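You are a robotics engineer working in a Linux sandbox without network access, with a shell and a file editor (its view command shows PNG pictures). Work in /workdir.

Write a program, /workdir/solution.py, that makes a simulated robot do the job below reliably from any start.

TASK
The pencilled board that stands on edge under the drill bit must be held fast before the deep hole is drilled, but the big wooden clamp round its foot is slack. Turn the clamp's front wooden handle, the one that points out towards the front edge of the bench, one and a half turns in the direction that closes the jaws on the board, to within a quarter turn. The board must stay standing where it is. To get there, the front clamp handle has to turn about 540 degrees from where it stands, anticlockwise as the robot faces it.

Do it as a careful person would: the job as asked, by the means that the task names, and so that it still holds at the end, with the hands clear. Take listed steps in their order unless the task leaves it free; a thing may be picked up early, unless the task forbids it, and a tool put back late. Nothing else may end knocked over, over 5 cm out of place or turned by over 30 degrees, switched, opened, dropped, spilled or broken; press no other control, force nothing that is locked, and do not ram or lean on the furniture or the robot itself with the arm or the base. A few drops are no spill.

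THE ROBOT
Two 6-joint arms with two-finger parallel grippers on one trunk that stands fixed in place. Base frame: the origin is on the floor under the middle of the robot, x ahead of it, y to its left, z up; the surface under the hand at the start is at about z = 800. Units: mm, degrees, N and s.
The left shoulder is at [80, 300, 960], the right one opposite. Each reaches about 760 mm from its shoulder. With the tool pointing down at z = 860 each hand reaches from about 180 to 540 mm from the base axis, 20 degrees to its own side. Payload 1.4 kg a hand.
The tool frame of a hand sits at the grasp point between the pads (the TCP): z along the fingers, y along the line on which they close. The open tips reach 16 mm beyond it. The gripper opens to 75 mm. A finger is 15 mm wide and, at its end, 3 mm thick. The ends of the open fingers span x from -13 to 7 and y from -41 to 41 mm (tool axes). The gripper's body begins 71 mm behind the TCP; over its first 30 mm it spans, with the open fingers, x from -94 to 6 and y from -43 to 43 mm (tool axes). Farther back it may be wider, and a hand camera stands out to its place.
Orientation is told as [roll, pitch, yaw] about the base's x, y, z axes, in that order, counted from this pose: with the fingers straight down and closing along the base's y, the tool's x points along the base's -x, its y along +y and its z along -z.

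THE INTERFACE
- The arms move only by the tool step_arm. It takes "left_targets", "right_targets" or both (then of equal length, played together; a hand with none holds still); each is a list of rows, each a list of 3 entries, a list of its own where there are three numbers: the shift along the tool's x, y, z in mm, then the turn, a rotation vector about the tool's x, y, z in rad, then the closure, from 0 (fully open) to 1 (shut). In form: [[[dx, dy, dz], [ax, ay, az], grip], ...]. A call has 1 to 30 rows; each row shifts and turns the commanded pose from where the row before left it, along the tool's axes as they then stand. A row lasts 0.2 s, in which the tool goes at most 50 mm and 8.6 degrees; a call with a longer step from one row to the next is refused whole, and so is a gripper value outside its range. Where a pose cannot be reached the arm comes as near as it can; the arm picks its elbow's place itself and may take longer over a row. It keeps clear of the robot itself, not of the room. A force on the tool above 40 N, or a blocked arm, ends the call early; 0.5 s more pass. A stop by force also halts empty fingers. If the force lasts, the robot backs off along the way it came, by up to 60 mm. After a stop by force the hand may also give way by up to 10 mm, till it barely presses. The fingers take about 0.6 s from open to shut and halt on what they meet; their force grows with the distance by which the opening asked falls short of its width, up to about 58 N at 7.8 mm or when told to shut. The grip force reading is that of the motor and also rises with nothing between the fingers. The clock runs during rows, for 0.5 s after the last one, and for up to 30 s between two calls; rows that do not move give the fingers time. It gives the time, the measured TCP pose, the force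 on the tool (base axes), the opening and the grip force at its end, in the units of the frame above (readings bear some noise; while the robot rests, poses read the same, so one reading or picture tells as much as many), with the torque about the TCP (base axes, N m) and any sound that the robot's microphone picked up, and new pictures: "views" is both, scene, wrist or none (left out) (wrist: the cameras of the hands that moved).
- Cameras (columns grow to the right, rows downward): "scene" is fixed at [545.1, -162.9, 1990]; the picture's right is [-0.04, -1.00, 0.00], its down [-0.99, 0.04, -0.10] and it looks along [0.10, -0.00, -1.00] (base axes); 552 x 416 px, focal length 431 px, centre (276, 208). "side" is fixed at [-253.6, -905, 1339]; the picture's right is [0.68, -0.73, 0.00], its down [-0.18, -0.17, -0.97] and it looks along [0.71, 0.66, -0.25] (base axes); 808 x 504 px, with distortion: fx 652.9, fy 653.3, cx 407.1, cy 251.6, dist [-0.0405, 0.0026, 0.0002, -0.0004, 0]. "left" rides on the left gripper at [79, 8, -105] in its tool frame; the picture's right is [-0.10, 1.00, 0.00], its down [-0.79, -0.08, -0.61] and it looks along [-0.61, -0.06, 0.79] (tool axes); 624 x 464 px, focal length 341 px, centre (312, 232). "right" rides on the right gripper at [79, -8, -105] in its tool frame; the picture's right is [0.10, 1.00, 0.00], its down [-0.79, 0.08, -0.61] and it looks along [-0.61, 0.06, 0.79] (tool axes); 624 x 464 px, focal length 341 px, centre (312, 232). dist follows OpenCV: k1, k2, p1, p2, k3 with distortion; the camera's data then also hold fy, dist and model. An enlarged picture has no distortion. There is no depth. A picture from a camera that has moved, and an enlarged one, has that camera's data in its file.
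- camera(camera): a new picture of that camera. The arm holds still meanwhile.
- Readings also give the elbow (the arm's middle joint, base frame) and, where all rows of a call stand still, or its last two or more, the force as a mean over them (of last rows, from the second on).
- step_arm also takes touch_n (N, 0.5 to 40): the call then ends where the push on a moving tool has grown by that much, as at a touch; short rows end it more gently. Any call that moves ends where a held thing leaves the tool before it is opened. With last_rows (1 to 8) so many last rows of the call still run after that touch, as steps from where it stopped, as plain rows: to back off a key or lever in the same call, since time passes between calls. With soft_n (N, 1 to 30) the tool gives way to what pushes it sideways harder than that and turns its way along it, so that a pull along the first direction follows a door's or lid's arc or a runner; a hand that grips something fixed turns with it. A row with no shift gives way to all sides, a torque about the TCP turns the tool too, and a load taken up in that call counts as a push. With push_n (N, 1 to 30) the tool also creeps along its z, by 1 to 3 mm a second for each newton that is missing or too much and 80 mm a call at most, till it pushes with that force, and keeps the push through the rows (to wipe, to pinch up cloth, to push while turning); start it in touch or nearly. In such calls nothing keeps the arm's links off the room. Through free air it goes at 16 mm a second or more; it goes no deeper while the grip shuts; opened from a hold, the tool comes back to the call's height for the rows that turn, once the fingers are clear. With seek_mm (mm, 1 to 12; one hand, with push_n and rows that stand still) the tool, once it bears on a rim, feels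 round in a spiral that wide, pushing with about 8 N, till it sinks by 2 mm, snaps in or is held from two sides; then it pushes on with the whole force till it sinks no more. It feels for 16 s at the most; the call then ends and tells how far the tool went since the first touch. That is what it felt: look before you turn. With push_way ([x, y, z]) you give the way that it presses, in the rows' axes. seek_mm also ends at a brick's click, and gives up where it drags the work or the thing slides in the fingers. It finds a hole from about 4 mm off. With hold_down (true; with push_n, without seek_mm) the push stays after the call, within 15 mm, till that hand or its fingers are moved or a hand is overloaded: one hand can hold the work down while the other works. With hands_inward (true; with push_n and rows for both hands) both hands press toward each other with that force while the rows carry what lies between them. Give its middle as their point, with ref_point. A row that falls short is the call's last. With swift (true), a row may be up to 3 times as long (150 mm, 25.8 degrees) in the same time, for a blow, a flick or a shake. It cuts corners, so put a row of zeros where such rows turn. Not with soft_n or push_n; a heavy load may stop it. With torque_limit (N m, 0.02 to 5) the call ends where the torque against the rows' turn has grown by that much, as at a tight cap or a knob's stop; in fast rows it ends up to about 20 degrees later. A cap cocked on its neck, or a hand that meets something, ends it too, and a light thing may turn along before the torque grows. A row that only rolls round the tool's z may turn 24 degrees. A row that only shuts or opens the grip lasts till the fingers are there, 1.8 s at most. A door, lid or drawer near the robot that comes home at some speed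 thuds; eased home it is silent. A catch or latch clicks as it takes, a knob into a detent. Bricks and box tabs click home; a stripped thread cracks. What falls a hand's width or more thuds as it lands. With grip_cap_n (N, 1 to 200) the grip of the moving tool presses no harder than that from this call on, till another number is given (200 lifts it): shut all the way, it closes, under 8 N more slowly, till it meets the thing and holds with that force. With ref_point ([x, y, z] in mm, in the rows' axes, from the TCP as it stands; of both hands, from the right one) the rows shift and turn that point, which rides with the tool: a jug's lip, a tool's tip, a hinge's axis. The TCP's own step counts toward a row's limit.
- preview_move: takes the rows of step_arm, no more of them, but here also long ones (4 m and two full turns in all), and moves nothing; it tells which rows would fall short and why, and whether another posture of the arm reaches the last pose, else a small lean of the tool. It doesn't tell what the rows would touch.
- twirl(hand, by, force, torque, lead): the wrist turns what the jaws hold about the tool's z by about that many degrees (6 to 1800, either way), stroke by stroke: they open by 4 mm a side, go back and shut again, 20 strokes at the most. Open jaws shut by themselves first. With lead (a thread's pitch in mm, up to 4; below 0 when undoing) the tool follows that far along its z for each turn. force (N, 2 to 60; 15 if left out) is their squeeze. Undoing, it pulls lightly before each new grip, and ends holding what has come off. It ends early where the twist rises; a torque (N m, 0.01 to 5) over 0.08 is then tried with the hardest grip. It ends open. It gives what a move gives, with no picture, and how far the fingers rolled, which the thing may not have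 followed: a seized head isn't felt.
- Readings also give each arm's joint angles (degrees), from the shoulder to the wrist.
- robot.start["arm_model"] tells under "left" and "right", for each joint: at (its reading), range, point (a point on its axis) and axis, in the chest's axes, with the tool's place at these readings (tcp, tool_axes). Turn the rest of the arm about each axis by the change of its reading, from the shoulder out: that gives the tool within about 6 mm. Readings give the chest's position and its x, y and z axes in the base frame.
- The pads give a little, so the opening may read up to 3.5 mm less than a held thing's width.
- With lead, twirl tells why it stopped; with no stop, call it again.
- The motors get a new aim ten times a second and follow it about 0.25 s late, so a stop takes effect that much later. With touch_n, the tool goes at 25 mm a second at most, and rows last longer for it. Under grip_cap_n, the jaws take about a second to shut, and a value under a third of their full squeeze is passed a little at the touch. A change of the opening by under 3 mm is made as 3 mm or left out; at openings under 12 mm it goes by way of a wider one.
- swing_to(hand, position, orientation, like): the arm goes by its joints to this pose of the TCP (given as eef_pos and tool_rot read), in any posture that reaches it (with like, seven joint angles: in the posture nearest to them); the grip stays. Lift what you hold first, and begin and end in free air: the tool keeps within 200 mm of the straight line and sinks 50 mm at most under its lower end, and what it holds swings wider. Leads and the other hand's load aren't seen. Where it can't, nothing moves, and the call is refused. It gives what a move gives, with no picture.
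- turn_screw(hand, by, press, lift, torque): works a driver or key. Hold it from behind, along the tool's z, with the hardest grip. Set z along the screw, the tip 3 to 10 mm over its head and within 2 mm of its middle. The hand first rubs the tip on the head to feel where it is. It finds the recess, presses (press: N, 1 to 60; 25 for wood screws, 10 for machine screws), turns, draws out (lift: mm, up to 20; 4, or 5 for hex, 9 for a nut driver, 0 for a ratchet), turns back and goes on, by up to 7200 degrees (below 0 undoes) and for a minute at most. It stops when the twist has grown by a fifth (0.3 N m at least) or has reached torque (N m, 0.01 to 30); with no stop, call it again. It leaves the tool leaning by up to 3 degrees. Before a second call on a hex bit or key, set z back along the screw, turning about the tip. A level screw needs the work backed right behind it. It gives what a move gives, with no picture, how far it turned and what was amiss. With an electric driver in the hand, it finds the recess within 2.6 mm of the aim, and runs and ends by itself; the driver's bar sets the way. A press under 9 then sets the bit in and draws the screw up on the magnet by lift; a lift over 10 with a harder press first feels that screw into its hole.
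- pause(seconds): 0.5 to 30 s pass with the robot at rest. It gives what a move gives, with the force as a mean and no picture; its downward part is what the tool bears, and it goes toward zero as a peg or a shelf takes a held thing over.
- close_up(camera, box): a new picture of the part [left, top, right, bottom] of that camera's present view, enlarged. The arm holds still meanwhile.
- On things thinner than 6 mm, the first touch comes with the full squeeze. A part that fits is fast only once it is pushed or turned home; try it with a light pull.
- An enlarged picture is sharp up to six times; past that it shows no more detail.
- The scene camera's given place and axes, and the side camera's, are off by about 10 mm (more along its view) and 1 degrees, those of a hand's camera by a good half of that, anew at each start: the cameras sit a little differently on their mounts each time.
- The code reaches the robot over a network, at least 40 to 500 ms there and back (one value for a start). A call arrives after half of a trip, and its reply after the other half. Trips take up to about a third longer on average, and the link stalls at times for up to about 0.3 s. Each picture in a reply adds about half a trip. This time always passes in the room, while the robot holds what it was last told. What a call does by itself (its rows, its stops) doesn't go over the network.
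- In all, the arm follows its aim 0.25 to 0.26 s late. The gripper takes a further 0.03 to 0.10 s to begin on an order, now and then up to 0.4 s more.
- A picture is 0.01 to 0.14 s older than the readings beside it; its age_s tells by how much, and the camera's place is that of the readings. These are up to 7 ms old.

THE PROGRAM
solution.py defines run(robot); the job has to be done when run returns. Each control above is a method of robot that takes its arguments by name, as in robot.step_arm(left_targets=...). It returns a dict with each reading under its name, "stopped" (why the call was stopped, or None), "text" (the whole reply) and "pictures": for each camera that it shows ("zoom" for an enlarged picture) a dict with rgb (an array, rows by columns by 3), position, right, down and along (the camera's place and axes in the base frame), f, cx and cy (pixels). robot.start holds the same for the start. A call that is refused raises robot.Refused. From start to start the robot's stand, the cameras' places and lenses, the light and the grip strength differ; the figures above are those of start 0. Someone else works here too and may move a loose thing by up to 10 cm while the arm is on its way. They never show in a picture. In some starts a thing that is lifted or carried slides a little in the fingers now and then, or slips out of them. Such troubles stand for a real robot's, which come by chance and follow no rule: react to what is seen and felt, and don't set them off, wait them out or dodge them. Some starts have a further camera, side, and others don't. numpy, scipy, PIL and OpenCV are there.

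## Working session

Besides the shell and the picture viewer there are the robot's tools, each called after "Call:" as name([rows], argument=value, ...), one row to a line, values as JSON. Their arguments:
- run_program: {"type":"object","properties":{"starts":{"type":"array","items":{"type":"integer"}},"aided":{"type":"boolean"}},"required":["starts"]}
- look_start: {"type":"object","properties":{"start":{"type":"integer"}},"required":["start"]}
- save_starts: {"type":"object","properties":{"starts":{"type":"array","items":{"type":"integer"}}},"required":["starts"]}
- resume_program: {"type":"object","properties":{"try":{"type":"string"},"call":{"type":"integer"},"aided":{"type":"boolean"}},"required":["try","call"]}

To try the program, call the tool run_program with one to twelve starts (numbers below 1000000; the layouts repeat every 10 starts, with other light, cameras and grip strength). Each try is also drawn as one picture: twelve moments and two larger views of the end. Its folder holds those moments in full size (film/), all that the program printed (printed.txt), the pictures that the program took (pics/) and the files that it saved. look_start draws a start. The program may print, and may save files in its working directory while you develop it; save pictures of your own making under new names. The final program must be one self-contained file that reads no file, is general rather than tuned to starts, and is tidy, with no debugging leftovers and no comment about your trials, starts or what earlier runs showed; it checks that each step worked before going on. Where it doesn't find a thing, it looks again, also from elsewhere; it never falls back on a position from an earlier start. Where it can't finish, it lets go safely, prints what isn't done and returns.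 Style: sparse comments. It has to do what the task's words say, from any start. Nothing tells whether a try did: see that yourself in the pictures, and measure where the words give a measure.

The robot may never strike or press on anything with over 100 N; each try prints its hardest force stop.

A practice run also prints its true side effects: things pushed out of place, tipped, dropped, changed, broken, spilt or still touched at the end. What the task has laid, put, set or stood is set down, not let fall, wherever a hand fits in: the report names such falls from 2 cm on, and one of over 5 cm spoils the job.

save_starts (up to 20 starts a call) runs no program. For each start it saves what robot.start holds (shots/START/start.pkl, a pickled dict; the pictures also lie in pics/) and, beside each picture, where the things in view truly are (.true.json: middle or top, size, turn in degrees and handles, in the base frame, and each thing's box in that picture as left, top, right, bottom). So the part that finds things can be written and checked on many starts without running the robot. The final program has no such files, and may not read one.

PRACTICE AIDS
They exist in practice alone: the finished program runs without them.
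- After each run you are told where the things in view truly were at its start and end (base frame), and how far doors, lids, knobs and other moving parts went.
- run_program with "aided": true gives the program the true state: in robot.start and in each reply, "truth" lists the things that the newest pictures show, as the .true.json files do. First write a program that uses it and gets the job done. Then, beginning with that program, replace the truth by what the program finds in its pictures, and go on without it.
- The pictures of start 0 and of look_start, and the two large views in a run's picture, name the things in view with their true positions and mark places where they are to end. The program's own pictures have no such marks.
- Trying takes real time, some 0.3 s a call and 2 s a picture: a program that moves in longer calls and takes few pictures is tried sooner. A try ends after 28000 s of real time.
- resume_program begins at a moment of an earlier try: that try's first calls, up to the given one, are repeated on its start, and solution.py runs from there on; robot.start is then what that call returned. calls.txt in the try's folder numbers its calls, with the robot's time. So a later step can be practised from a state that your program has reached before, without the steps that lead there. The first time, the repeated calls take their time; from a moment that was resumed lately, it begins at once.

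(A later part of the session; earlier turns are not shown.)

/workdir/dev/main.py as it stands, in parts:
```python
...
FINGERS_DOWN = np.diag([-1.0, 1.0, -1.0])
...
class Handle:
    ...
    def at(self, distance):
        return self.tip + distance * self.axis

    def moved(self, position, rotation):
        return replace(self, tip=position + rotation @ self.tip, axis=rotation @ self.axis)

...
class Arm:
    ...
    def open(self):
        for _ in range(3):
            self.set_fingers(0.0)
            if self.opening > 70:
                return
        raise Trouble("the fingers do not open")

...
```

View /workdir/pics/a.png

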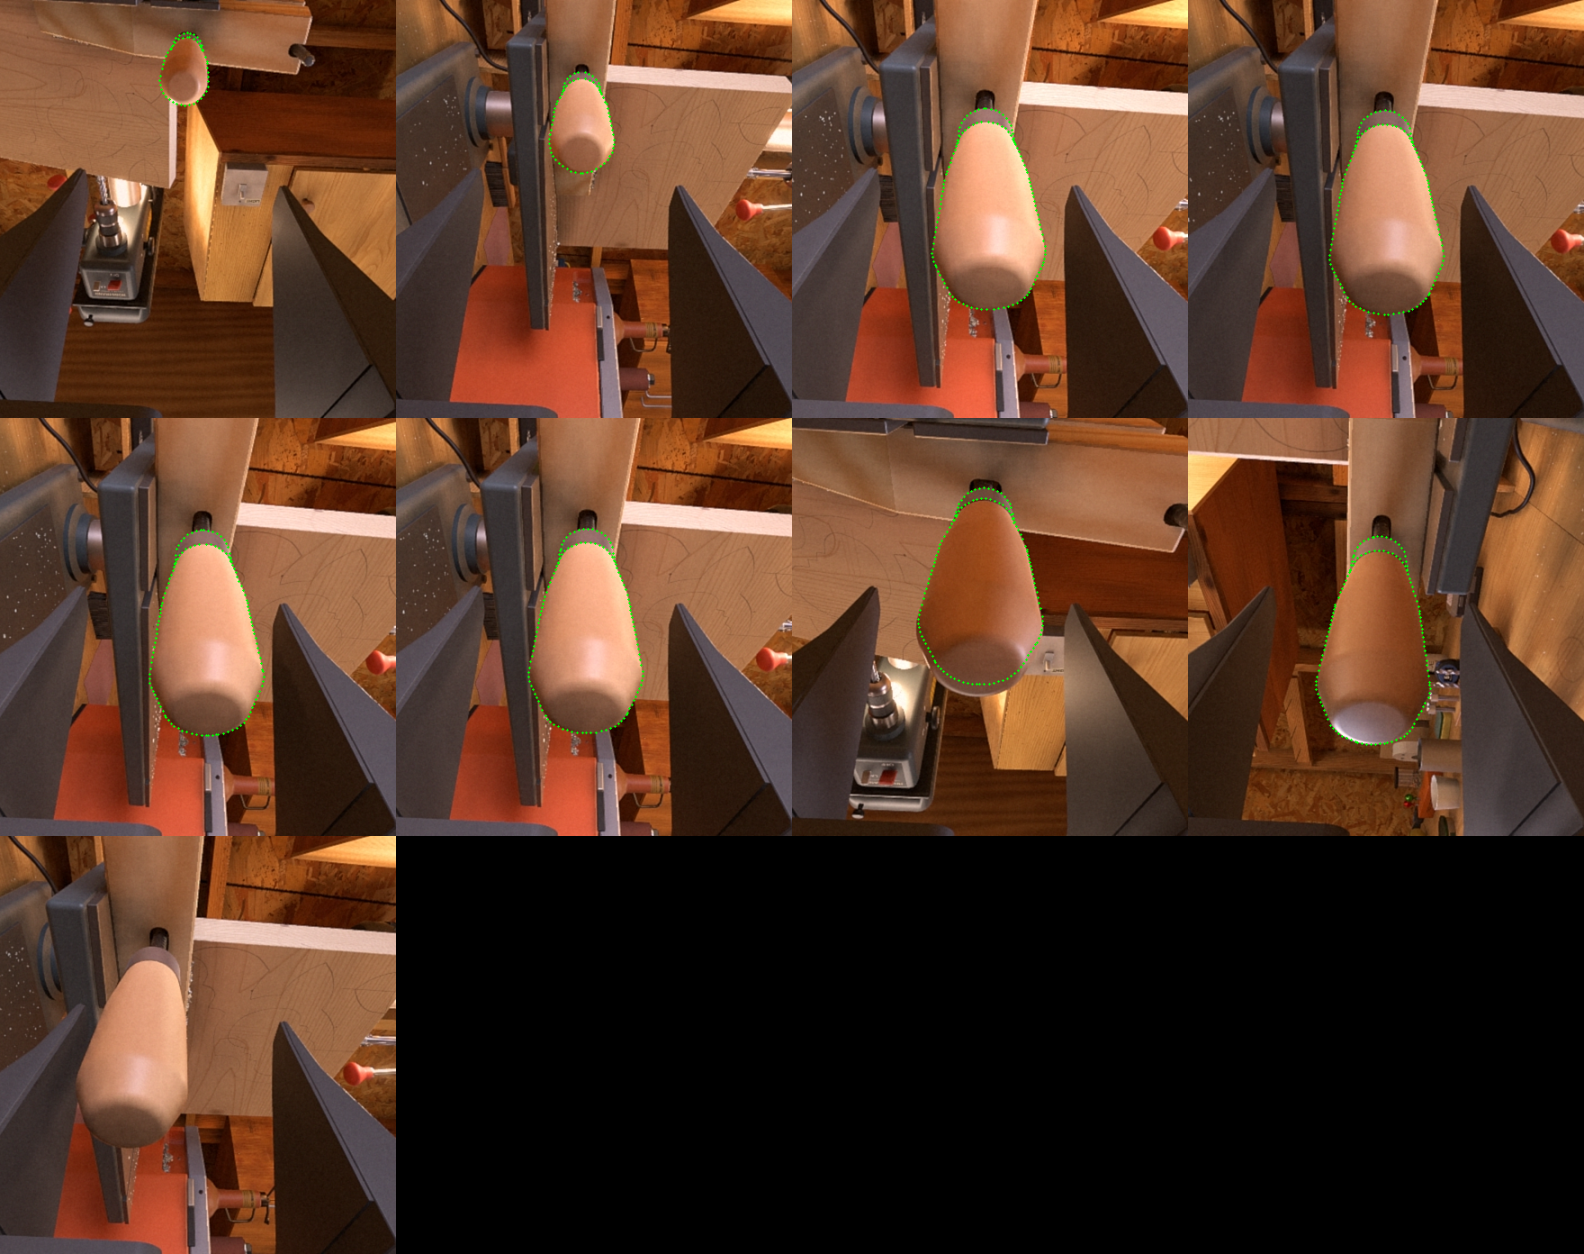

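```bash
cd /workdir && cat -n dev/main.py
```

```text
     1	"""Close the handscrew clamp on the board by one and a half turns of its front handle."""
     2	from dataclasses import dataclass, replace
     3	from itertools import product, repeat
     4	
     5	import cv2
     6	import numpy as np
     7	from scipy.optimize import least_squares
     8	from scipy.spatial.transform import Rotation
     9	
    10	X, Y, Z = np.eye(3)
    11	
    12	# Lengths are in mm, angles in degrees.
    13	GOAL = 540.0
    14	CLOSE_ENOUGH = 25.0
    15	
    16	# The handle as (distance from its tip, radius); wood up to the steel ferrule, then the screw.
    17	PROFILE = np.array([(0, 0), (0, 10), (1.2, 11.8), (11.6, 17), (50, 17), (82, 14), (99.4, 14), (102, 8), (102, 0)])
    18	FERRULE = (82.0, 99.4)
    19	MIDDLE = 50.0
    20	SCREW_RADIUS, SCREW_FREE_TO, SCREW_LEAD = 4.5, 135.0, 5.0
    21	# The round hole of the nut in the jaw's top: along the handle's axis, above it, and its radius.
    22	NUT_ALONG, NUT_ABOVE, NUT_RADIUS = 180.0, 22.0, 8.1
    23	
    24	WORKSPACE = np.array([(380, -450, 860), (780, 450, 1220)])
    25	FINGERS_DOWN = np.diag([-1.0, 1.0, -1.0])
    26	FINGERTIPS_MIDDLE = np.array([6.0, 0.0, 15.0])
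    27	
    28	# Places of the grasp point on the handle's axis, counted from its tip.
    29	FAR, NEAR, GRIP = -120.0, -45.0, 32.0
    30	# A roll of the hand that falls is anticlockwise as the robot faces the handle.
    31	START_ROLL, LONGEST_STROKE = 90.0, 190.0
    32	TORQUE_LIMIT = 1.2
    33	
    34	
    35	class Trouble(Exception):
    36	    """A step did not work."""
    37	
    38	
    39	def unit(v):
    40	    return v / np.linalg.norm(v, axis=-1, keepdims=True)
    41	
    42	
    43	def turn(vector):
    44	    return Rotation.from_rotvec(vector, degrees=True).as_matrix()
    45	
    46	
    47	def turn_between(first, second):
    48	    """Rotation vector, in the axes of the first orientation, that leads to the second."""
    49	    return Rotation.from_matrix(first.T @ second).as_rotvec(degrees=True)
    50	
    51	
    52	def across(axis, towards):
    53	    """Two unit vectors square to the axis, the first on the side of `towards`."""
    54	    first = unit(towards - axis * (towards @ axis))
    55	    return first, np.cross(axis, first)
    56	
    57	
    58	def square_to(directions):
    59	    return directions @ np.array([[0, 1], [-1, 0]])
    60	
    61	
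    62	def sample(image, uv):
    63	    uv = np.asarray(uv, np.float32) - 0.5
    64	    return cv2.remap(image, uv[..., 0], uv[..., 1], cv2.INTER_LINEAR, borderMode=cv2.BORDER_REPLICATE)
    65	
    66	
    67	class View:
    68	    """A picture and its camera; the rows of `axes` are right, down and along."""
    69	    DIRECTIONS = 12
    70	
    71	    def __init__(self, picture):
    72	        self.rgb = np.asarray(picture["rgb"])
    73	        self.size = np.array(self.rgb.shape[1::-1])
    74	        self.position = np.array(picture["position"], float)
    75	        self.axes = np.array([picture[k] for k in ("right", "down", "along")], float)
    76	        self.f = float(picture["f"])
    77	        self.centre = np.array([picture["cx"], picture["cy"]], float)
    78	        r, g, b = cv2.split(np.log(cv2.GaussianBlur(self.rgb.astype(np.float32), (0, 0), 0.8) + 12))
    79	        self.tones = cv2.merge([(r + g) / 2, 3 * (r - g), 1.5 * (g - b)])
    80	        self.warmth = self.tones[..., 1] + self.tones[..., 2]
    81	
    82	    def project(self, points):
    83	        local = (points - self.position) @ self.axes.T
    84	        return self.centre + self.f * local[..., :2] / local[..., 2:]
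    85	
    86	    def point(self, uv, depth):
    87	        return self.position + depth * np.append((uv - self.centre) / self.f, 1.0) @ self.axes
    88	
    89	    def depth(self, point):
    90	        return (point - self.position) @ self.axes[2]
    91	
    92	    def shows(self, uv, margin=0):
    93	        return np.all((uv > margin) & (uv < self.size - margin), axis=-1)
    94	
    95	    def box(self, point, radius):
    96	        middle, half = self.project(point), self.f * radius / self.depth(point)
    97	        return np.clip([middle - half, middle + half], 0, self.size).ravel().tolist()
    98	
    99	    def edge_maps(self):
   100	        """For each direction of the normal, how clearly each pixel lies on such an edge."""
   101	        gx, gy = (cv2.Sobel(self.tones, -1, *order, scale=1 / 8) for order in ((1, 0), (0, 1)))
   102	        steep = np.array([np.linalg.norm(gx * np.cos(a) + gy * np.sin(a), axis=2)
   103	                          for a in np.linspace(0, np.pi, self.DIRECTIONS, endpoint=False)], np.float32)
   104	        clear = np.maximum(steep - 1.3 * np.roll(steep, self.DIRECTIONS // 2, axis=0), 0) / (steep + 0.035)
   105	        return [cv2.GaussianBlur(m, (0, 0), 1.0) for m in clear]
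   106	
   107	    def edges_near(self, uv, normals, reach):
   108	        """The clearest nearby edge on each normal, and a weight from 0 to 1 for it."""
   109	        steps = np.arange(-reach - 1.5, reach + 1.6, 0.5)
   110	        lines = uv[:, None] + steps[:, None] * normals[:, None]
   111	        strips = sum(sample(self.tones, lines + k * square_to(normals)[:, None]) for k in (-1, 0, 1)) / 3
   112	        steep = np.linalg.norm(strips[:, 2:] - strips[:, :-2], axis=2)
   113	        before, peak, after, steps = steep[:, :-2], steep[:, 1:-1], steep[:, 2:], steps[2:-2]
   114	        weights = ((peak >= before) & (peak > after)) * peak / (peak + 0.05)
   115	        best = np.arange(len(uv)), np.argmax(weights * np.exp(-0.5 * (steps / reach) ** 2), axis=1)
   116	        fine = np.clip(0.25 * (after - before) / np.maximum(2 * peak - before - after, 1e-6), -0.25, 0.25)
   117	        return uv + (steps + fine)[best][:, None] * normals, weights[best]
   118	
   119	
   120	class Slider:
   121	    """Scores a set of pixels at every shift of up to `reach` over a view."""
   122	
   123	    def __init__(self, view, reach):
   124	        self.view, self.reach = view, reach
   125	        self.edge_maps = [np.pad(m, reach) for m in view.edge_maps()]
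   126	        self.warmth_map = np.pad(view.warmth, reach, mode="edge")
   127	
   128	    def _mean(self, maps, uv):
   129	        span = 2 * self.reach + 1
   130	        total = np.zeros((span, span), np.float32)
   131	        for image, (u, v), shown in zip(maps, uv.astype(int), self.view.shows(uv)):
   132	            if shown:
   133	                total += image[v:v + span, u:u + span]
   134	        return total / max(len(uv), 1)
   135	
   136	    def edges(self, uv, normals):
   137	        bins = np.round(np.arctan2(normals[:, 1], normals[:, 0]) / np.pi * View.DIRECTIONS).astype(int)
   138	        return self._mean([self.edge_maps[k % View.DIRECTIONS] for k in bins], uv)
   139	
   140	    def warmth(self, uv):
   141	        return self._mean(repeat(self.warmth_map), uv.reshape(-1, 2))
   142	
   143	    def best(self, score):
   144	        _, value, _, place = cv2.minMaxLoc(score)
   145	        return np.array(place, float) - self.reach, value
   146	
   147	
   148	@dataclass
   149	class Handle:
   150	    tip: np.ndarray
   151	    axis: np.ndarray
   152	    support: float = 0.0
   153	
   154	    @classmethod
   155	    def about(cls, middle, axis, support=0.0):
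   156	        return cls(middle - MIDDLE * axis, axis, support)
   157	
   158	    def at(self, distance):
   159	        return self.tip + distance * self.axis
   160	
   161	    def moved(self, position, rotation):
   162	        return replace(self, tip=position + rotation @ self.tip, axis=rotation @ self.axis)
   163	
   164	    def hand_pose(self, distance, roll):
   165	        """The tool on the axis with its fingers along it; at roll 0 its camera hangs below."""
   166	        x, y = across(self.axis, -Z)
   167	        return self.at(distance), np.column_stack([x, y, self.axis]) @ turn(roll * Z)
   168	
   169	
   170	def outline(view, handle):
   171	    """Points on the edges that the handle shows in this view, and their normals in the picture."""
   172	    offset = view.position - handle.tip
   173	    near, side = across(handle.axis, offset)
   174	    along, out = offset @ handle.axis, offset @ near
   175	
   176	    # Each cone of the profile is seen up to this angle from the side that faces the camera.
   177	    ds, dr = np.diff(PROFILE, axis=0).T
   178	    seen = np.arccos(np.clip((PROFILE[:-1, 1] * ds + dr * (along - PROFILE[:-1, 0])) / (out * ds + 1e-9), -1, 1))
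   179	    curves = [((*a, phi), (*b, phi)) for a, b, phi in zip(PROFILE, PROFILE[1:], seen) if 0 < phi < np.pi]
   180	    for knot, before, after in zip(PROFILE[1:], seen, seen[1:]):
   181	        if knot[0] == FERRULE[0]:
   182	            before, after = 0.0, 0.9 * after
   183	        curves.append(((*knot, before), (*knot, after)))
   184	    screw_from = FERRULE[1] + 4 + max(0.0, 14 * (FERRULE[1] - along) / out)
   185	    if screw_from < SCREW_FREE_TO:
   186	        curves.append(((screw_from, SCREW_RADIUS, np.pi / 2), (SCREW_FREE_TO, SCREW_RADIUS, np.pi / 2)))
   187	    curves = np.concatenate([curves, np.multiply(curves, (1, 1, -1))])
   188	
   189	    def on(which, t):
   190	        s, r, phi = np.split(which[:, 0] + t * (which[:, 1] - which[:, 0]), 3, axis=-1)
   191	        return handle.at(s) + r * (np.cos(phi) * near + np.sin(phi) * side)
   192	
   193	    coarse = view.project(on(curves, np.linspace(0, 1, 7)[:, None, None]))
   194	    counts = np.round(np.linalg.norm(np.diff(coarse, axis=0), axis=2).sum(axis=0) / 2.5).astype(int)
   195	    t = np.concatenate([(np.arange(n) + 0.5) / max(n, 1) for n in counts])[:, None]
   196	    curves = np.repeat(curves, counts, axis=0)
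   197	    tangents = view.project(on(curves, t + 0.01)) - view.project(on(curves, t - 0.01))
   198	    return on(curves, t), square_to(unit(tangents))
   199	
   200	
   201	def ferrule_contrast(view, handle, mean_warmth):
   202	    """From 0 to 1: how clearly warm wood ends in grey steel."""
   203	    near, side = across(handle.axis, view.position - handle.tip)
   204	    phi = np.linspace(-0.7, 0.7, 3)[:, None, None]
   205	    arc = 14 * (np.cos(phi) * near + np.sin(phi) * side)
   206	    end, waist, steel = (mean_warmth(view.project(handle.at(np.linspace(*stretch, 4)[:, None]) + arc))
   207	                         for stretch in ((12, 40), (48, 76), (87, 96)))
   208	    return np.clip((np.minimum(end, waist) - steel) / 0.7, 0, 1)
   209	
   210	
   211	def softened(misses, scale):
   212	    return scale * np.sign(misses) * np.sqrt(np.log1p((misses / scale) ** 2))
   213	
   214	
   215	def agreement(misses, weights):
   216	    return np.mean(weights * np.exp(-0.5 * (misses / 0.8) ** 2))
   217	
   218	
   219	def fit(view, handle, lean_cost):
   220	    """Draw the handle's outline onto the edges of the picture."""
   221	    for reach in (5, 4, 3, 2, 2):
   222	        points, normals = outline(view, handle)
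   223	        shown = view.shows(view.project(points), 2)
   224	        if shown.sum() < max(20, 0.7 * len(shown)):
   225	            return replace(handle, support=0.0)
   226	        points, normals = points[shown], normals[shown]
   227	        targets, weights = view.edges_near(view.project(points), normals, reach)
   228	        middle, tilts = handle.at(MIDDLE), np.array(across(handle.axis, view.position - handle.tip))
   229	
   230	        def misses(x):
   231	            moved = middle + x[:3] + (points - middle) @ turn(x[3:] @ tilts).T
   232	            return np.sum((view.project(moved) - targets) * normals, axis=1)
   233	
   234	        def cost(x):
   235	            return np.append(np.sqrt(weights) * softened(misses(x), 0.3 * reach),
   236	                             lean_cost(turn(x[3:] @ tilts) @ handle.axis))
   237	
   238	        x = least_squares(cost, np.zeros(5), method="lm", max_nfev=60).x
   239	        handle = Handle.about(middle + x[:3], turn(x[3:] @ tilts) @ handle.axis, agreement(misses(x), weights))
   240	    return handle
   241	
   242	
   243	def find_handle(view, guesses, reach, lean_cost, by_colour, tries=6):
   244	    """Slide each guess over the picture and fit the best places; best fit first."""
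   245	    slider, found = Slider(view, reach), []
   246	    for guess in guesses:
   247	        points, normals = outline(view, guess)
   248	        score = slider.edges(view.project(points), normals)
   249	        if by_colour:
   250	            score *= ferrule_contrast(view, guess, slider.warmth)
   251	        shift, value = slider.best(score)
   252	        middle = guess.at(MIDDLE)
   253	        found.append(Handle.about(view.point(view.project(middle) + shift, view.depth(middle)), guess.axis, value))
   254	    fits = [fit(view, h, lean_cost) for h in sorted(found, key=lambda h: -h.support)[:tries]]
   255	    if by_colour:
   256	        for h in fits:
   257	            h.support *= ferrule_contrast(view, h, lambda uv: sample(view.warmth, uv).mean())
   258	    return sorted(fits, key=lambda h: -h.support)
   259	
   260	
   261	def guesses_about(view, handle, tilt, scales):
   262	    middle = handle.at(MIDDLE) - view.position
   263	    a, b = across(handle.axis, middle)
   264	    return [Handle.about(view.position + k * middle, turn(tilt * way) @ handle.axis)
   265	            for k, way in product(scales, (0 * a, a, -a, b, -b))]
   266	
   267	
   268	def level_cost(axis):
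   269	    return np.degrees([0.1 * axis[1], axis[2]])
   270	
   271	
   272	def within_reach(point, margin=0.0):
   273	    return bool(np.all((point > WORKSPACE[0] - margin) & (point < WORKSPACE[1] + margin)))
   274	
   275	
   276	def search(view):
   277	    """Distinct places in a whole picture that look like a level handle pointing towards the robot."""
   278	    cell = 80
   279	    pixels = product(*(np.arange(cell / 2, size, cell) for size in view.size))
   280	    middles = [view.point(np.array(uv), depth) for uv, depth in product(pixels, 250 * 1.07 ** np.arange(26))]
   281	    guesses = [Handle.about(middle, turn(yaw * Z) @ X)
   282	               for middle in middles if within_reach(middle, 0.5 * cell * view.depth(middle) / view.f)
   283	               for yaw in range(-30, 31, 6)]
   284	    distinct = []
   285	    for h in find_handle(view, guesses, int(0.6 * cell), level_cost, True, tries=30):
   286	        place = view.project(h.at(MIDDLE))
   287	        if h.support > 0.4 and within_reach(h.at(MIDDLE), 40) and all(
   288	                np.linalg.norm(view.project(other.at(MIDDLE)) - place) > 10 for other in distinct):
   289	            distinct.append(h)
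   290	    return distinct
   291	
   292	
   293	def sight(robot, camera):
   294	    """The handle as this camera sees it, confirmed in an enlarged picture, or None."""
   295	    view = View(robot.camera(camera=camera)["pictures"][camera])
   296	    for rough in search(view)[:4]:
   297	        zoom = View(robot.close_up(camera=camera, box=view.box(rough.at(70), 110))["pictures"]["zoom"])
   298	        guesses = guesses_about(zoom, rough, 3, np.arange(0.86, 1.12, 0.025))
   299	        handle = find_handle(zoom, guesses, 30, level_cost, True)[0]
   300	        if handle.support > 0.5 and within_reach(handle.at(MIDDLE)):
   301	            return handle
   302	    return None
   303	
   304	
   305	class JawGauge:
   306	    """Tells the handle's turn from how far the screw has driven the jaw away from the ferrule."""
   307	
   308	    def __init__(self, robot, handle):
   309	        self.robot, self.handle = robot, handle
   310	        self.box = View(robot.start["pictures"]["scene"]).box(handle.at(138), 80)
   311	
   312	    def read(self):
   313	        """The screw's position in degrees from an arbitrary zero, or None where it cannot be seen."""
   314	        view = View(self.robot.close_up(camera="scene", box=self.box)["pictures"]["zoom"])
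   315	        return self.measure(view)
   316	
   317	    def measure(self, view):
   318	        slider = Slider(view, int(20 * view.f / view.depth(self.handle.tip)))
   319	        points, normals = outline(view, self.handle)
   320	        bare = (points - self.handle.tip) @ self.handle.axis > FERRULE[0] - 8
   321	        ferrule = self._place(slider, self.handle.at(FERRULE[0]), points[bare], normals[bare])
   322	
   323	        centre = self.handle.at(NUT_ALONG) + NUT_ABOVE * Z
   324	        rim = centre + NUT_RADIUS * turn(np.arange(0, 360, 6)[:, None] * Z) @ X
   325	        uv = view.project(rim)
   326	        nut = self._place(slider, centre, rim, square_to(unit(np.roll(uv, 1, 0) - np.roll(uv, -1, 0))))
   327	        if ferrule is None or nut is None:
   328	            return None
   329	        return np.linalg.norm((nut - ferrule)[:2]) / SCREW_LEAD * 360
   330	
   331	    @staticmethod
   332	    def _place(slider, anchor, points, normals):
   333	        """Where the anchor lies once these edge points are shifted, at their height, onto the picture."""
   334	        view, uv = slider.view, slider.view.project(points)
   335	        shift, _ = slider.best(slider.edges(uv, normals))
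   336	        for reach in (3, 2, 2):
   337	            targets, weights = view.edges_near(uv + shift, normals, reach)
   338	
   339	            def misses(x):
   340	                return np.sum((uv + x - targets) * normals, axis=1)
   341	
   342	            shift = least_squares(lambda x: np.sqrt(weights) * softened(misses(x), 0.6), shift).x
   343	        JawGauge.last.append(agreement(misses(shift), weights))
   344	        if agreement(misses(shift), weights) < 0.45:
   345	            return None
   346	        ray = view.point(view.project(anchor) + shift, 1.0) - view.position
   347	        return view.position + ray * (anchor[2] - view.position[2]) / ray[2]
   348	    last = []
   349	
   350	
   351	def fingertips(rgb):
   352	    """The topmost corners of the two dark fingers in a hand camera's picture."""
   353	    red = cv2.GaussianBlur(rgb[..., 0].astype(np.float32), (0, 0), 1.0)
   354	    height, width = red.shape
   355	    ground = np.median(red[height // 4:height // 2, width // 4:-width // 4])
   356	    dark = cv2.morphologyEx((red < 0.62 * ground).astype(np.uint8), cv2.MORPH_OPEN, np.ones((3, 3)))
   357	    dark[-10:] = 1
   358	    labels = cv2.connectedComponents(dark)[1]
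   359	    tips = []
   360	    for left, right in ((width // 4, width // 2), (width // 2, 3 * width // 4)):
   361	        v, u = np.nonzero(labels[:, left:right] == labels[-1, 0])
   362	        tips.append((left + u[v <= v.min() + 3].mean() + 0.5, v.min()))
   363	    return np.array(tips)
   364	
   365	
   366	class Arm:
   367	    """One arm. `position` and `rotation` are its commanded pose."""
   368	
   369	    def __init__(self, robot, side):
   370	        self.robot, self.side = robot, side
   371	        self.reply = robot.start
   372	        self.position, self.rotation = self.home = self.measured()
   373	        self.closure = 0.0
   374	        self.mount = None
   375	
   376	    def measured(self):
   377	        turned = Rotation.from_euler("xyz", self.reply[f"{self.side}_tool_rot"], degrees=True)
   378	        return np.array(self.reply[f"{self.side}_eef_pos"], float), turned.as_matrix() @ FINGERS_DOWN
   379	
   380	    @property
   381	    def opening(self):
   382	        return self.reply[f"{self.side}_gripper_width"]
   383	
   384	    def _step(self, rows, **limits):
   385	        self.reply = self.robot.step_arm(**{f"{self.side}_targets": rows}, **limits)
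   386	
   387	    def follow(self, poses, pace=25.0, **limits):
   388	        """Go through the poses at `pace` mm a row at most; tell whether the hand arrived."""
   389	        rows = []
   390	        for position, rotation in poses:
   391	            shift, twist = position - self.position, turn_between(self.rotation, rotation)
   392	            count = int(max(np.linalg.norm(shift) / pace, np.linalg.norm(twist) / 8.0)) + 1
   393	            for k in range(count):
   394	                axes = self.rotation @ turn(twist * k / count)
   395	                rows.append([(shift @ axes / count).tolist(), np.radians(twist / count).tolist(), self.closure])
   396	            self.position, self.rotation = position, rotation
   397	        for first in range(0, len(rows), 30):
   398	            self._step(rows[first:first + 30], **limits)
   399	            if self.reply["stopped"]:
   400	                break
   401	        position, rotation = self.measured()
   402	        if (self.reply["stopped"] or np.linalg.norm(position - self.position) > 25
   403	                or np.linalg.norm(turn_between(rotation, self.rotation)) > 10):
   404	            self.position, self.rotation = position, rotation
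   405	            return False
   406	        return True
   407	
   408	    def move(self, *poses, pace=25.0):
   409	        if not self.follow(poses, pace):
   410	            raise Trouble(f"the {self.side} hand did not get through ({self.reply['stopped'] or 'out of reach'})")
   411	
   412	    def set_fingers(self, closure):
   413	        self.closure = closure
   414	        self._step([[[0, 0, 0], [0, 0, 0], closure]] * 2)
   415	
   416	    def open(self):
   417	        for _ in range(3):
   418	            self.set_fingers(0.0)
   419	            if self.opening > 70:
   420	                return
   421	        raise Trouble("the fingers do not open")
   422	
   423	    def picture(self):
   424	        return View(self.robot.camera(camera=self.side)["pictures"][self.side])
   425	
   426	    def calibrate(self):
   427	        """Find from the fingertips in its picture where the camera truly sits on the hand."""
   428	        position, rotation = self.home
   429	        for shift in ((0, 0, 0), (0, 0, 50), (-40, 40, 50), (-40, -40, 50)):
   430	            self.move((position + shift, rotation))
   431	            view = self.picture()
   432	            origin, axes = self.measured()
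   433	            view.position, view.axes = (view.position - origin) @ axes, view.axes @ axes
   434	            rays = np.array([view.point(uv, 1.0) - view.position for uv in fingertips(view.rgb)])
   435	            gap = (self.opening + 3) * Y
   436	            depths = np.linalg.lstsq(rays.T * (-1, 1), gap, rcond=None)[0]
   437	            tips = rays * depths[:, None]
   438	            place = FINGERTIPS_MIDDLE - tips.mean(axis=0)
   439	            if np.linalg.norm(tips[1] - tips[0] - gap) < 2.5 and np.linalg.norm(place - view.position) < 35:
   440	                self.mount = place, view.axes
   441	                return
   442	        raise Trouble(f"the {self.side} camera does not show the fingertips")
   443	
   444	    def look(self, expected):
   445	        """The handle as the hand camera sees it, placed from the commanded pose, or None.
   446	
   447	        Counting from the command takes up the arm's sag and lag along with the errors of its readings.
   448	        """
   449	        guess = expected.moved(-self.position @ self.rotation, self.rotation.T)
   450	        for _ in range(2):
   451	            view = self.picture()
   452	            view.position, view.axes = self.mount
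   453	            guesses = guesses_about(view, guess, 5, (0.84, 0.89, 0.94, 1.0, 1.06, 1.12, 1.19))
   454	            seen = find_handle(view, guesses, 90, lambda axis: 0.4 * np.degrees(axis - guess.axis), False)[0]
   455	            if seen.support > 0.5:
   456	                return seen.moved(self.position, self.rotation)
   457	        return None
   458	
   459	
   460	class Job:
   461	    def __init__(self, robot):
   462	        self.robot = robot
   463	        self.arms = {side: Arm(robot, side) for side in ("right", "left")}
   464	        self.arm = None
   465	        self.turned = 0.0
   466	        self.seen_turned = None
   467	        self.at_handle = False
   468	
   469	    def locate(self):
   470	        for _ in range(2):
   471	            handle = sight(self.robot, "scene")
   472	            if handle:
   473	                return handle
   474	        for arm in self.arms.values():
   475	            position, rotation = arm.home
   476	            inward = -np.sign(position[1])
   477	            above = position + 60 * Z, rotation
   478	            survey = position + (-70, 0, 200), turn(40 * inward * Z) @ turn(-50 * Y) @ rotation
   479	            arm.move(above, survey)
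   480	            handle = sight(self.robot, arm.side)
   481	            arm.move(above)
   482	            if handle:
   483	                return handle
   484	        raise Trouble("no camera shows the clamp's front handle")
   485	
   486	    def see(self, expected):
   487	        handle = self.arm.look(expected)
   488	        if handle is None:
   489	            raise Trouble("the hand camera does not show the handle")
   490	        return handle
   491	
   492	    def line_up(self, handle, distance, roll):
   493	        """Go to this place on the handle's axis and correct by sight till the handle lies between the fingers."""
   494	        for _ in range(4):
   495	            self.arm.move(*self.way(handle, distance, roll), pace=15)
   496	            handle = self.see(handle)
   497	            position, rotation = handle.hand_pose(distance, roll)
   498	            off = np.abs((position - self.arm.position) @ rotation)
   499	            if np.all(off < (3.5, 2.0, 6.0)) and np.linalg.norm(turn_between(self.arm.rotation, rotation)) < 2.5:
   500	                break
   501	        if np.any(off > (8, 7, 12)):
   502	            raise Trouble("the hand does not line up with the handle")
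   503	        return handle
   504	
   505	    def way(self, handle, distance, roll):
   506	        return [handle.hand_pose(distance, roll)]
   507	
   508	    def approach(self, handle):
   509	        arm = self.arm
   510	        arm.move((arm.home[0] + 70 * Z, arm.home[1]), handle.hand_pose(FAR, 0))
   511	        for roll in (0, 45, -45):
   512	            arm.move(handle.hand_pose(FAR, roll))
   513	            seen = arm.look(handle)
   514	            if seen:
   515	                break
   516	        else:
   517	            raise Trouble("the hand camera does not show the handle")
   518	        arm.move(seen.hand_pose(FAR, START_ROLL))
   519	        self.at_handle = True
   520	        return self.line_up(self.line_up(seen, NEAR, START_ROLL), GRIP, START_ROLL)
   521	
   522	    def rehearse(self, handle):
   523	        """Roll through a stroke with open fingers, and note where the handle appears on the way."""
   524	        track = {START_ROLL: handle}
   525	        for roll in (0.0, -START_ROLL):
   526	            self.arm.move(handle.hand_pose(GRIP, roll))
   527	            handle = track[roll] = self.see(handle)
   528	        return track
   529	
   530	    @staticmethod
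   531	    def stroke_poses(track, start, end):
   532	        rolls = sorted(track)
   533	        table = np.array([(*track[r].at(GRIP), *track[r].axis) for r in rolls])
   534	        poses = []
   535	        for roll in np.linspace(start, end, int(abs(end - start) / 7.5) + 2)[1:]:
   536	            point, axis = np.split(np.array([np.interp(roll, rolls, column) for column in table.T]), 2)
   537	            poses.append(Handle(point, unit(axis)).hand_pose(0, roll))
   538	        return poses
   539	
   540	    def stroke(self, track, amount):
   541	        """Grip, turn anticlockwise and let go; give how far the fingers rolled."""
   542	        arm = self.arm
   543	        arm.set_fingers(1.0)
   544	        if not 25 < arm.opening < 38:
   545	            raise Trouble(f"the fingers closed to {arm.opening:.0f} mm, which is not the handle")
   546	        before = arm.measured()[1]
   547	        complete = arm.follow(self.stroke_poses(track, START_ROLL, START_ROLL - amount), torque_limit=TORQUE_LIMIT)
   548	        change = before.T @ arm.measured()[1]
   549	        rolled = (90 - np.degrees(np.arctan2(change[1, 0], change[0, 0]))) % 360 - 90
   550	        held = 25 < arm.opening < 38
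   551	        if held:
   552	            self.turned += rolled
   553	        arm.open()
   554	        return rolled, complete and held
   555	
   556	    def wind(self, sighted, handle):
   557	        gauge = JawGauge(self.robot, sighted)
   558	        track = self.rehearse(handle)
   559	        zero = gauge.read()
   560	        if zero is not None:
   561	            zero -= self.turned
   562	        roll, stalls = -START_ROLL, 0
   563	        for _ in range(8):
   564	            left = GOAL - self.turned
   565	            if left < CLOSE_ENOUGH:
   566	                return
   567	            self.arm.move(*self.stroke_poses(track, roll, START_ROLL))
   568	            track[START_ROLL] = self.line_up(self.see(track[START_ROLL]), GRIP, START_ROLL)
   569	            rolled, complete = self.stroke(track, left / np.ceil(left / LONGEST_STROKE))
   570	            roll = START_ROLL - rolled
   571	            reading = gauge.read()
   572	            self.seen_turned = None if zero is None or reading is None else reading - zero
   573	        raise Trouble("the handle does not follow the fingers")
   574	
   575	    def withdraw(self):
   576	        arm = self.arm
   577	        if self.at_handle:
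   578	            arm.open()
   579	            arm.move((arm.position + (FAR - GRIP) * arm.rotation[:, 2], arm.rotation), pace=15)
   580	            self.at_handle = False
   581	
   582	    def do(self):
   583	        sighted = self.locate()
   584	        self.arm = self.arms["left" if sighted.tip[1] > 0 else "right"]
   585	        self.arm.calibrate()
   586	        self.wind(sighted, self.approach(sighted))
   587	        self.withdraw()
   588	
   589	
   590	def run(robot):
   591	    job = Job(robot)
   592	    job.do()
   593	    print(job.turned, job.seen_turned)
```

```bash
cd /workdir && cat dev/wrap.py dev/show.py dev/mos.py; ls runs; ls runs/007_start7
```

```text
import pickle as _pk
class _Spy:
    def __init__(s,r): s.r=r;s.start=r.start;s.Refused=r.Refused;s.log=[('start',{},r.start)]
    def __getattr__(s,n):
        f=getattr(s.r,n)
        def g(**k):
            out=f(**k);s.log.append((n,k,out));return out
        return g
_NOTES=[]
def _note(cls,name):
    f=getattr(cls,name)
    def g(self,*a,**k):
        out=f(self,*a,**k)
        _NOTES.append((name,len(_SPY[0].log)-1,out.__dict__.copy() if isinstance(out,Handle) else out if not isinstance(out,dict) else None,
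                       (self.position,self.rotation,self.mount,self.side) if cls is Arm else self.handle.__dict__.copy() if cls is JawGauge else None))
        return out
    setattr(cls,name,g)
_note(Arm,'look');_note(JawGauge,'read');_note(Job,'locate');_note(Job,'stroke')
_SPY=[];_run=run
def run(robot):
    _SPY[:]=[_Spy(robot)];_NOTES.clear()
    try: _run(_SPY[0])
    finally: _pk.dump((_SPY[0].log,_NOTES),open('log.pkl','wb'))
import sys,pickle;sys.path.insert(0,'dev')
from main import *
from mos import mosaic
np.set_printoptions(precision=1,suppress=True,linewidth=170)
def looks(d):
    log,notes=pickle.load(open(d+'/log.pkl','rb'))
    for n,i,out,ex in notes:
        if n=='look':
            p,R,mount,side=ex
            v=View(log[i][2]['pictures'][side]);v.position,v.axes=mount
            yield i,v,(Handle(**out).moved(-p@R,R.T) if out else None),(Handle(**out) if out else None),p,R
if __name__=='__main__':
    ims=[]
    for i,v,h,w,p,R in looks(sys.argv[1]):
        im=v.rgb[...,::-1].copy()
        if h:
            for u in v.project(outline(v,h)[0])[::2]: cv2.circle(im,tuple(u.astype(int)),1,(0,255,0),-1)
            print(i,'tool',h.tip,np.degrees(h.axis[:2]),'world',w.at(32),np.degrees(w.axis[1:]),'%.2f'%h.support)
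        else: print(i,None)
        ims.append(im[:,100:540])
    print(v.position)
    mosaic(ims[-12:],4,'pics/a.png',(396,418))
import sys,cv2,numpy as np
def mosaic(ims,cols,out,size=None):
    size=size or ims[0].shape[1::-1]
    ims=[cv2.resize(i,size,interpolation=cv2.INTER_AREA) for i in ims]
    while len(ims)%cols: ims.append(np.zeros_like(ims[0]))
    cv2.imwrite(out,np.vstack([np.hstack(ims[i:i+cols]) for i in range(0,len(ims),cols)]))
if __name__=='__main__':
    mosaic([cv2.imread(f) for f in sys.argv[3:]],int(sys.argv[2]),sys.argv[1])
002_start0
003_start0
004_start0
004_start1
004_start10
004_start11
004_start2
004_start3
004_start4
004_start5
004_start6
004_start7
004_start8
004_start9
007_start0
007_start4
007_start7
calls.txt
film
film.png
log.pkl
pics
printed.txt
solution.py
```

```bash
cd /workdir && cat > dev/trace.py <<'E'
import sys,pickle;sys.path.insert(0,'dev')
from main import *
np.set_printoptions(precision=1,suppress=True,linewidth=190,sign=' ')
log,notes=pickle.load(open(sys.argv[1]+'/log.pkl','rb'))
for n,i,out,ex in notes:
    if n=='look':
        p,R,mount,side=ex
        r=log[i][2]
        m=np.array(r[side+'_eef_pos']);Rm=Rotation.from_euler('xyz',r[side+'_tool_rot'],degrees=True).as_matrix()@FINGERS_DOWN
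        roll=np.degrees(np.arctan2(-R[1,0],-R[2,0]))
        if out:
            h=Handle(**out);loc=h.moved(-p@R,R.T);hm=loc.moved(m,Rm)
            print(i,'roll %4.0f'%roll,'cmd',p,'read-cmd',m-p,'tool',loc.at(32),np.degrees(loc.axis[:2]),'Hcmd',h.at(32),'Hread',hm.at(32),np.degrees(hm.axis[1:]),'%.2f'%h.support)
        else: print(i,'roll %4.0f'%roll,'cmd',p,'read-cmd',m-p,None)
    elif n in('stroke','read'):
        print(i,n,out)
E
for s in 0 4 7; do python dev/trace.py runs/007_start$s; echo; done
```

```text
Traceback (most recent call last):
  File "/workdir/dev/trace.py", line 9, in <module>
    m=np.array(r[side+'_eef_pos']);Rm=Rotation.from_euler('xyz',r[side+'_tool_rot'],degrees=True).as_matrix()@FINGERS_DOWN
               ~^^^^^^^^^^^^^^^^^
KeyError: 'left_eef_pos'
Traceback (most recent call last):
  File "/workdir/dev/trace.py", line 9, in <module>
    m=np.array(r[side+'_eef_pos']);Rm=Rotation.from_euler('xyz',r[side+'_tool_rot'],degrees=True).as_matrix()@FINGERS_DOWN
               ~^^^^^^^^^^^^^^^^^
KeyError: 'right_eef_pos'
Traceback (most recent call last):
  File "/workdir/dev/trace.py", line 9, in <module>
    m=np.array(r[side+'_eef_pos']);Rm=Rotation.from_euler('xyz',r[side+'_tool_rot'],degrees=True).as_matrix()@FINGERS_DOWN
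               ~^^^^^^^^^^^^^^^^^
KeyError: 'right_eef_pos'
```

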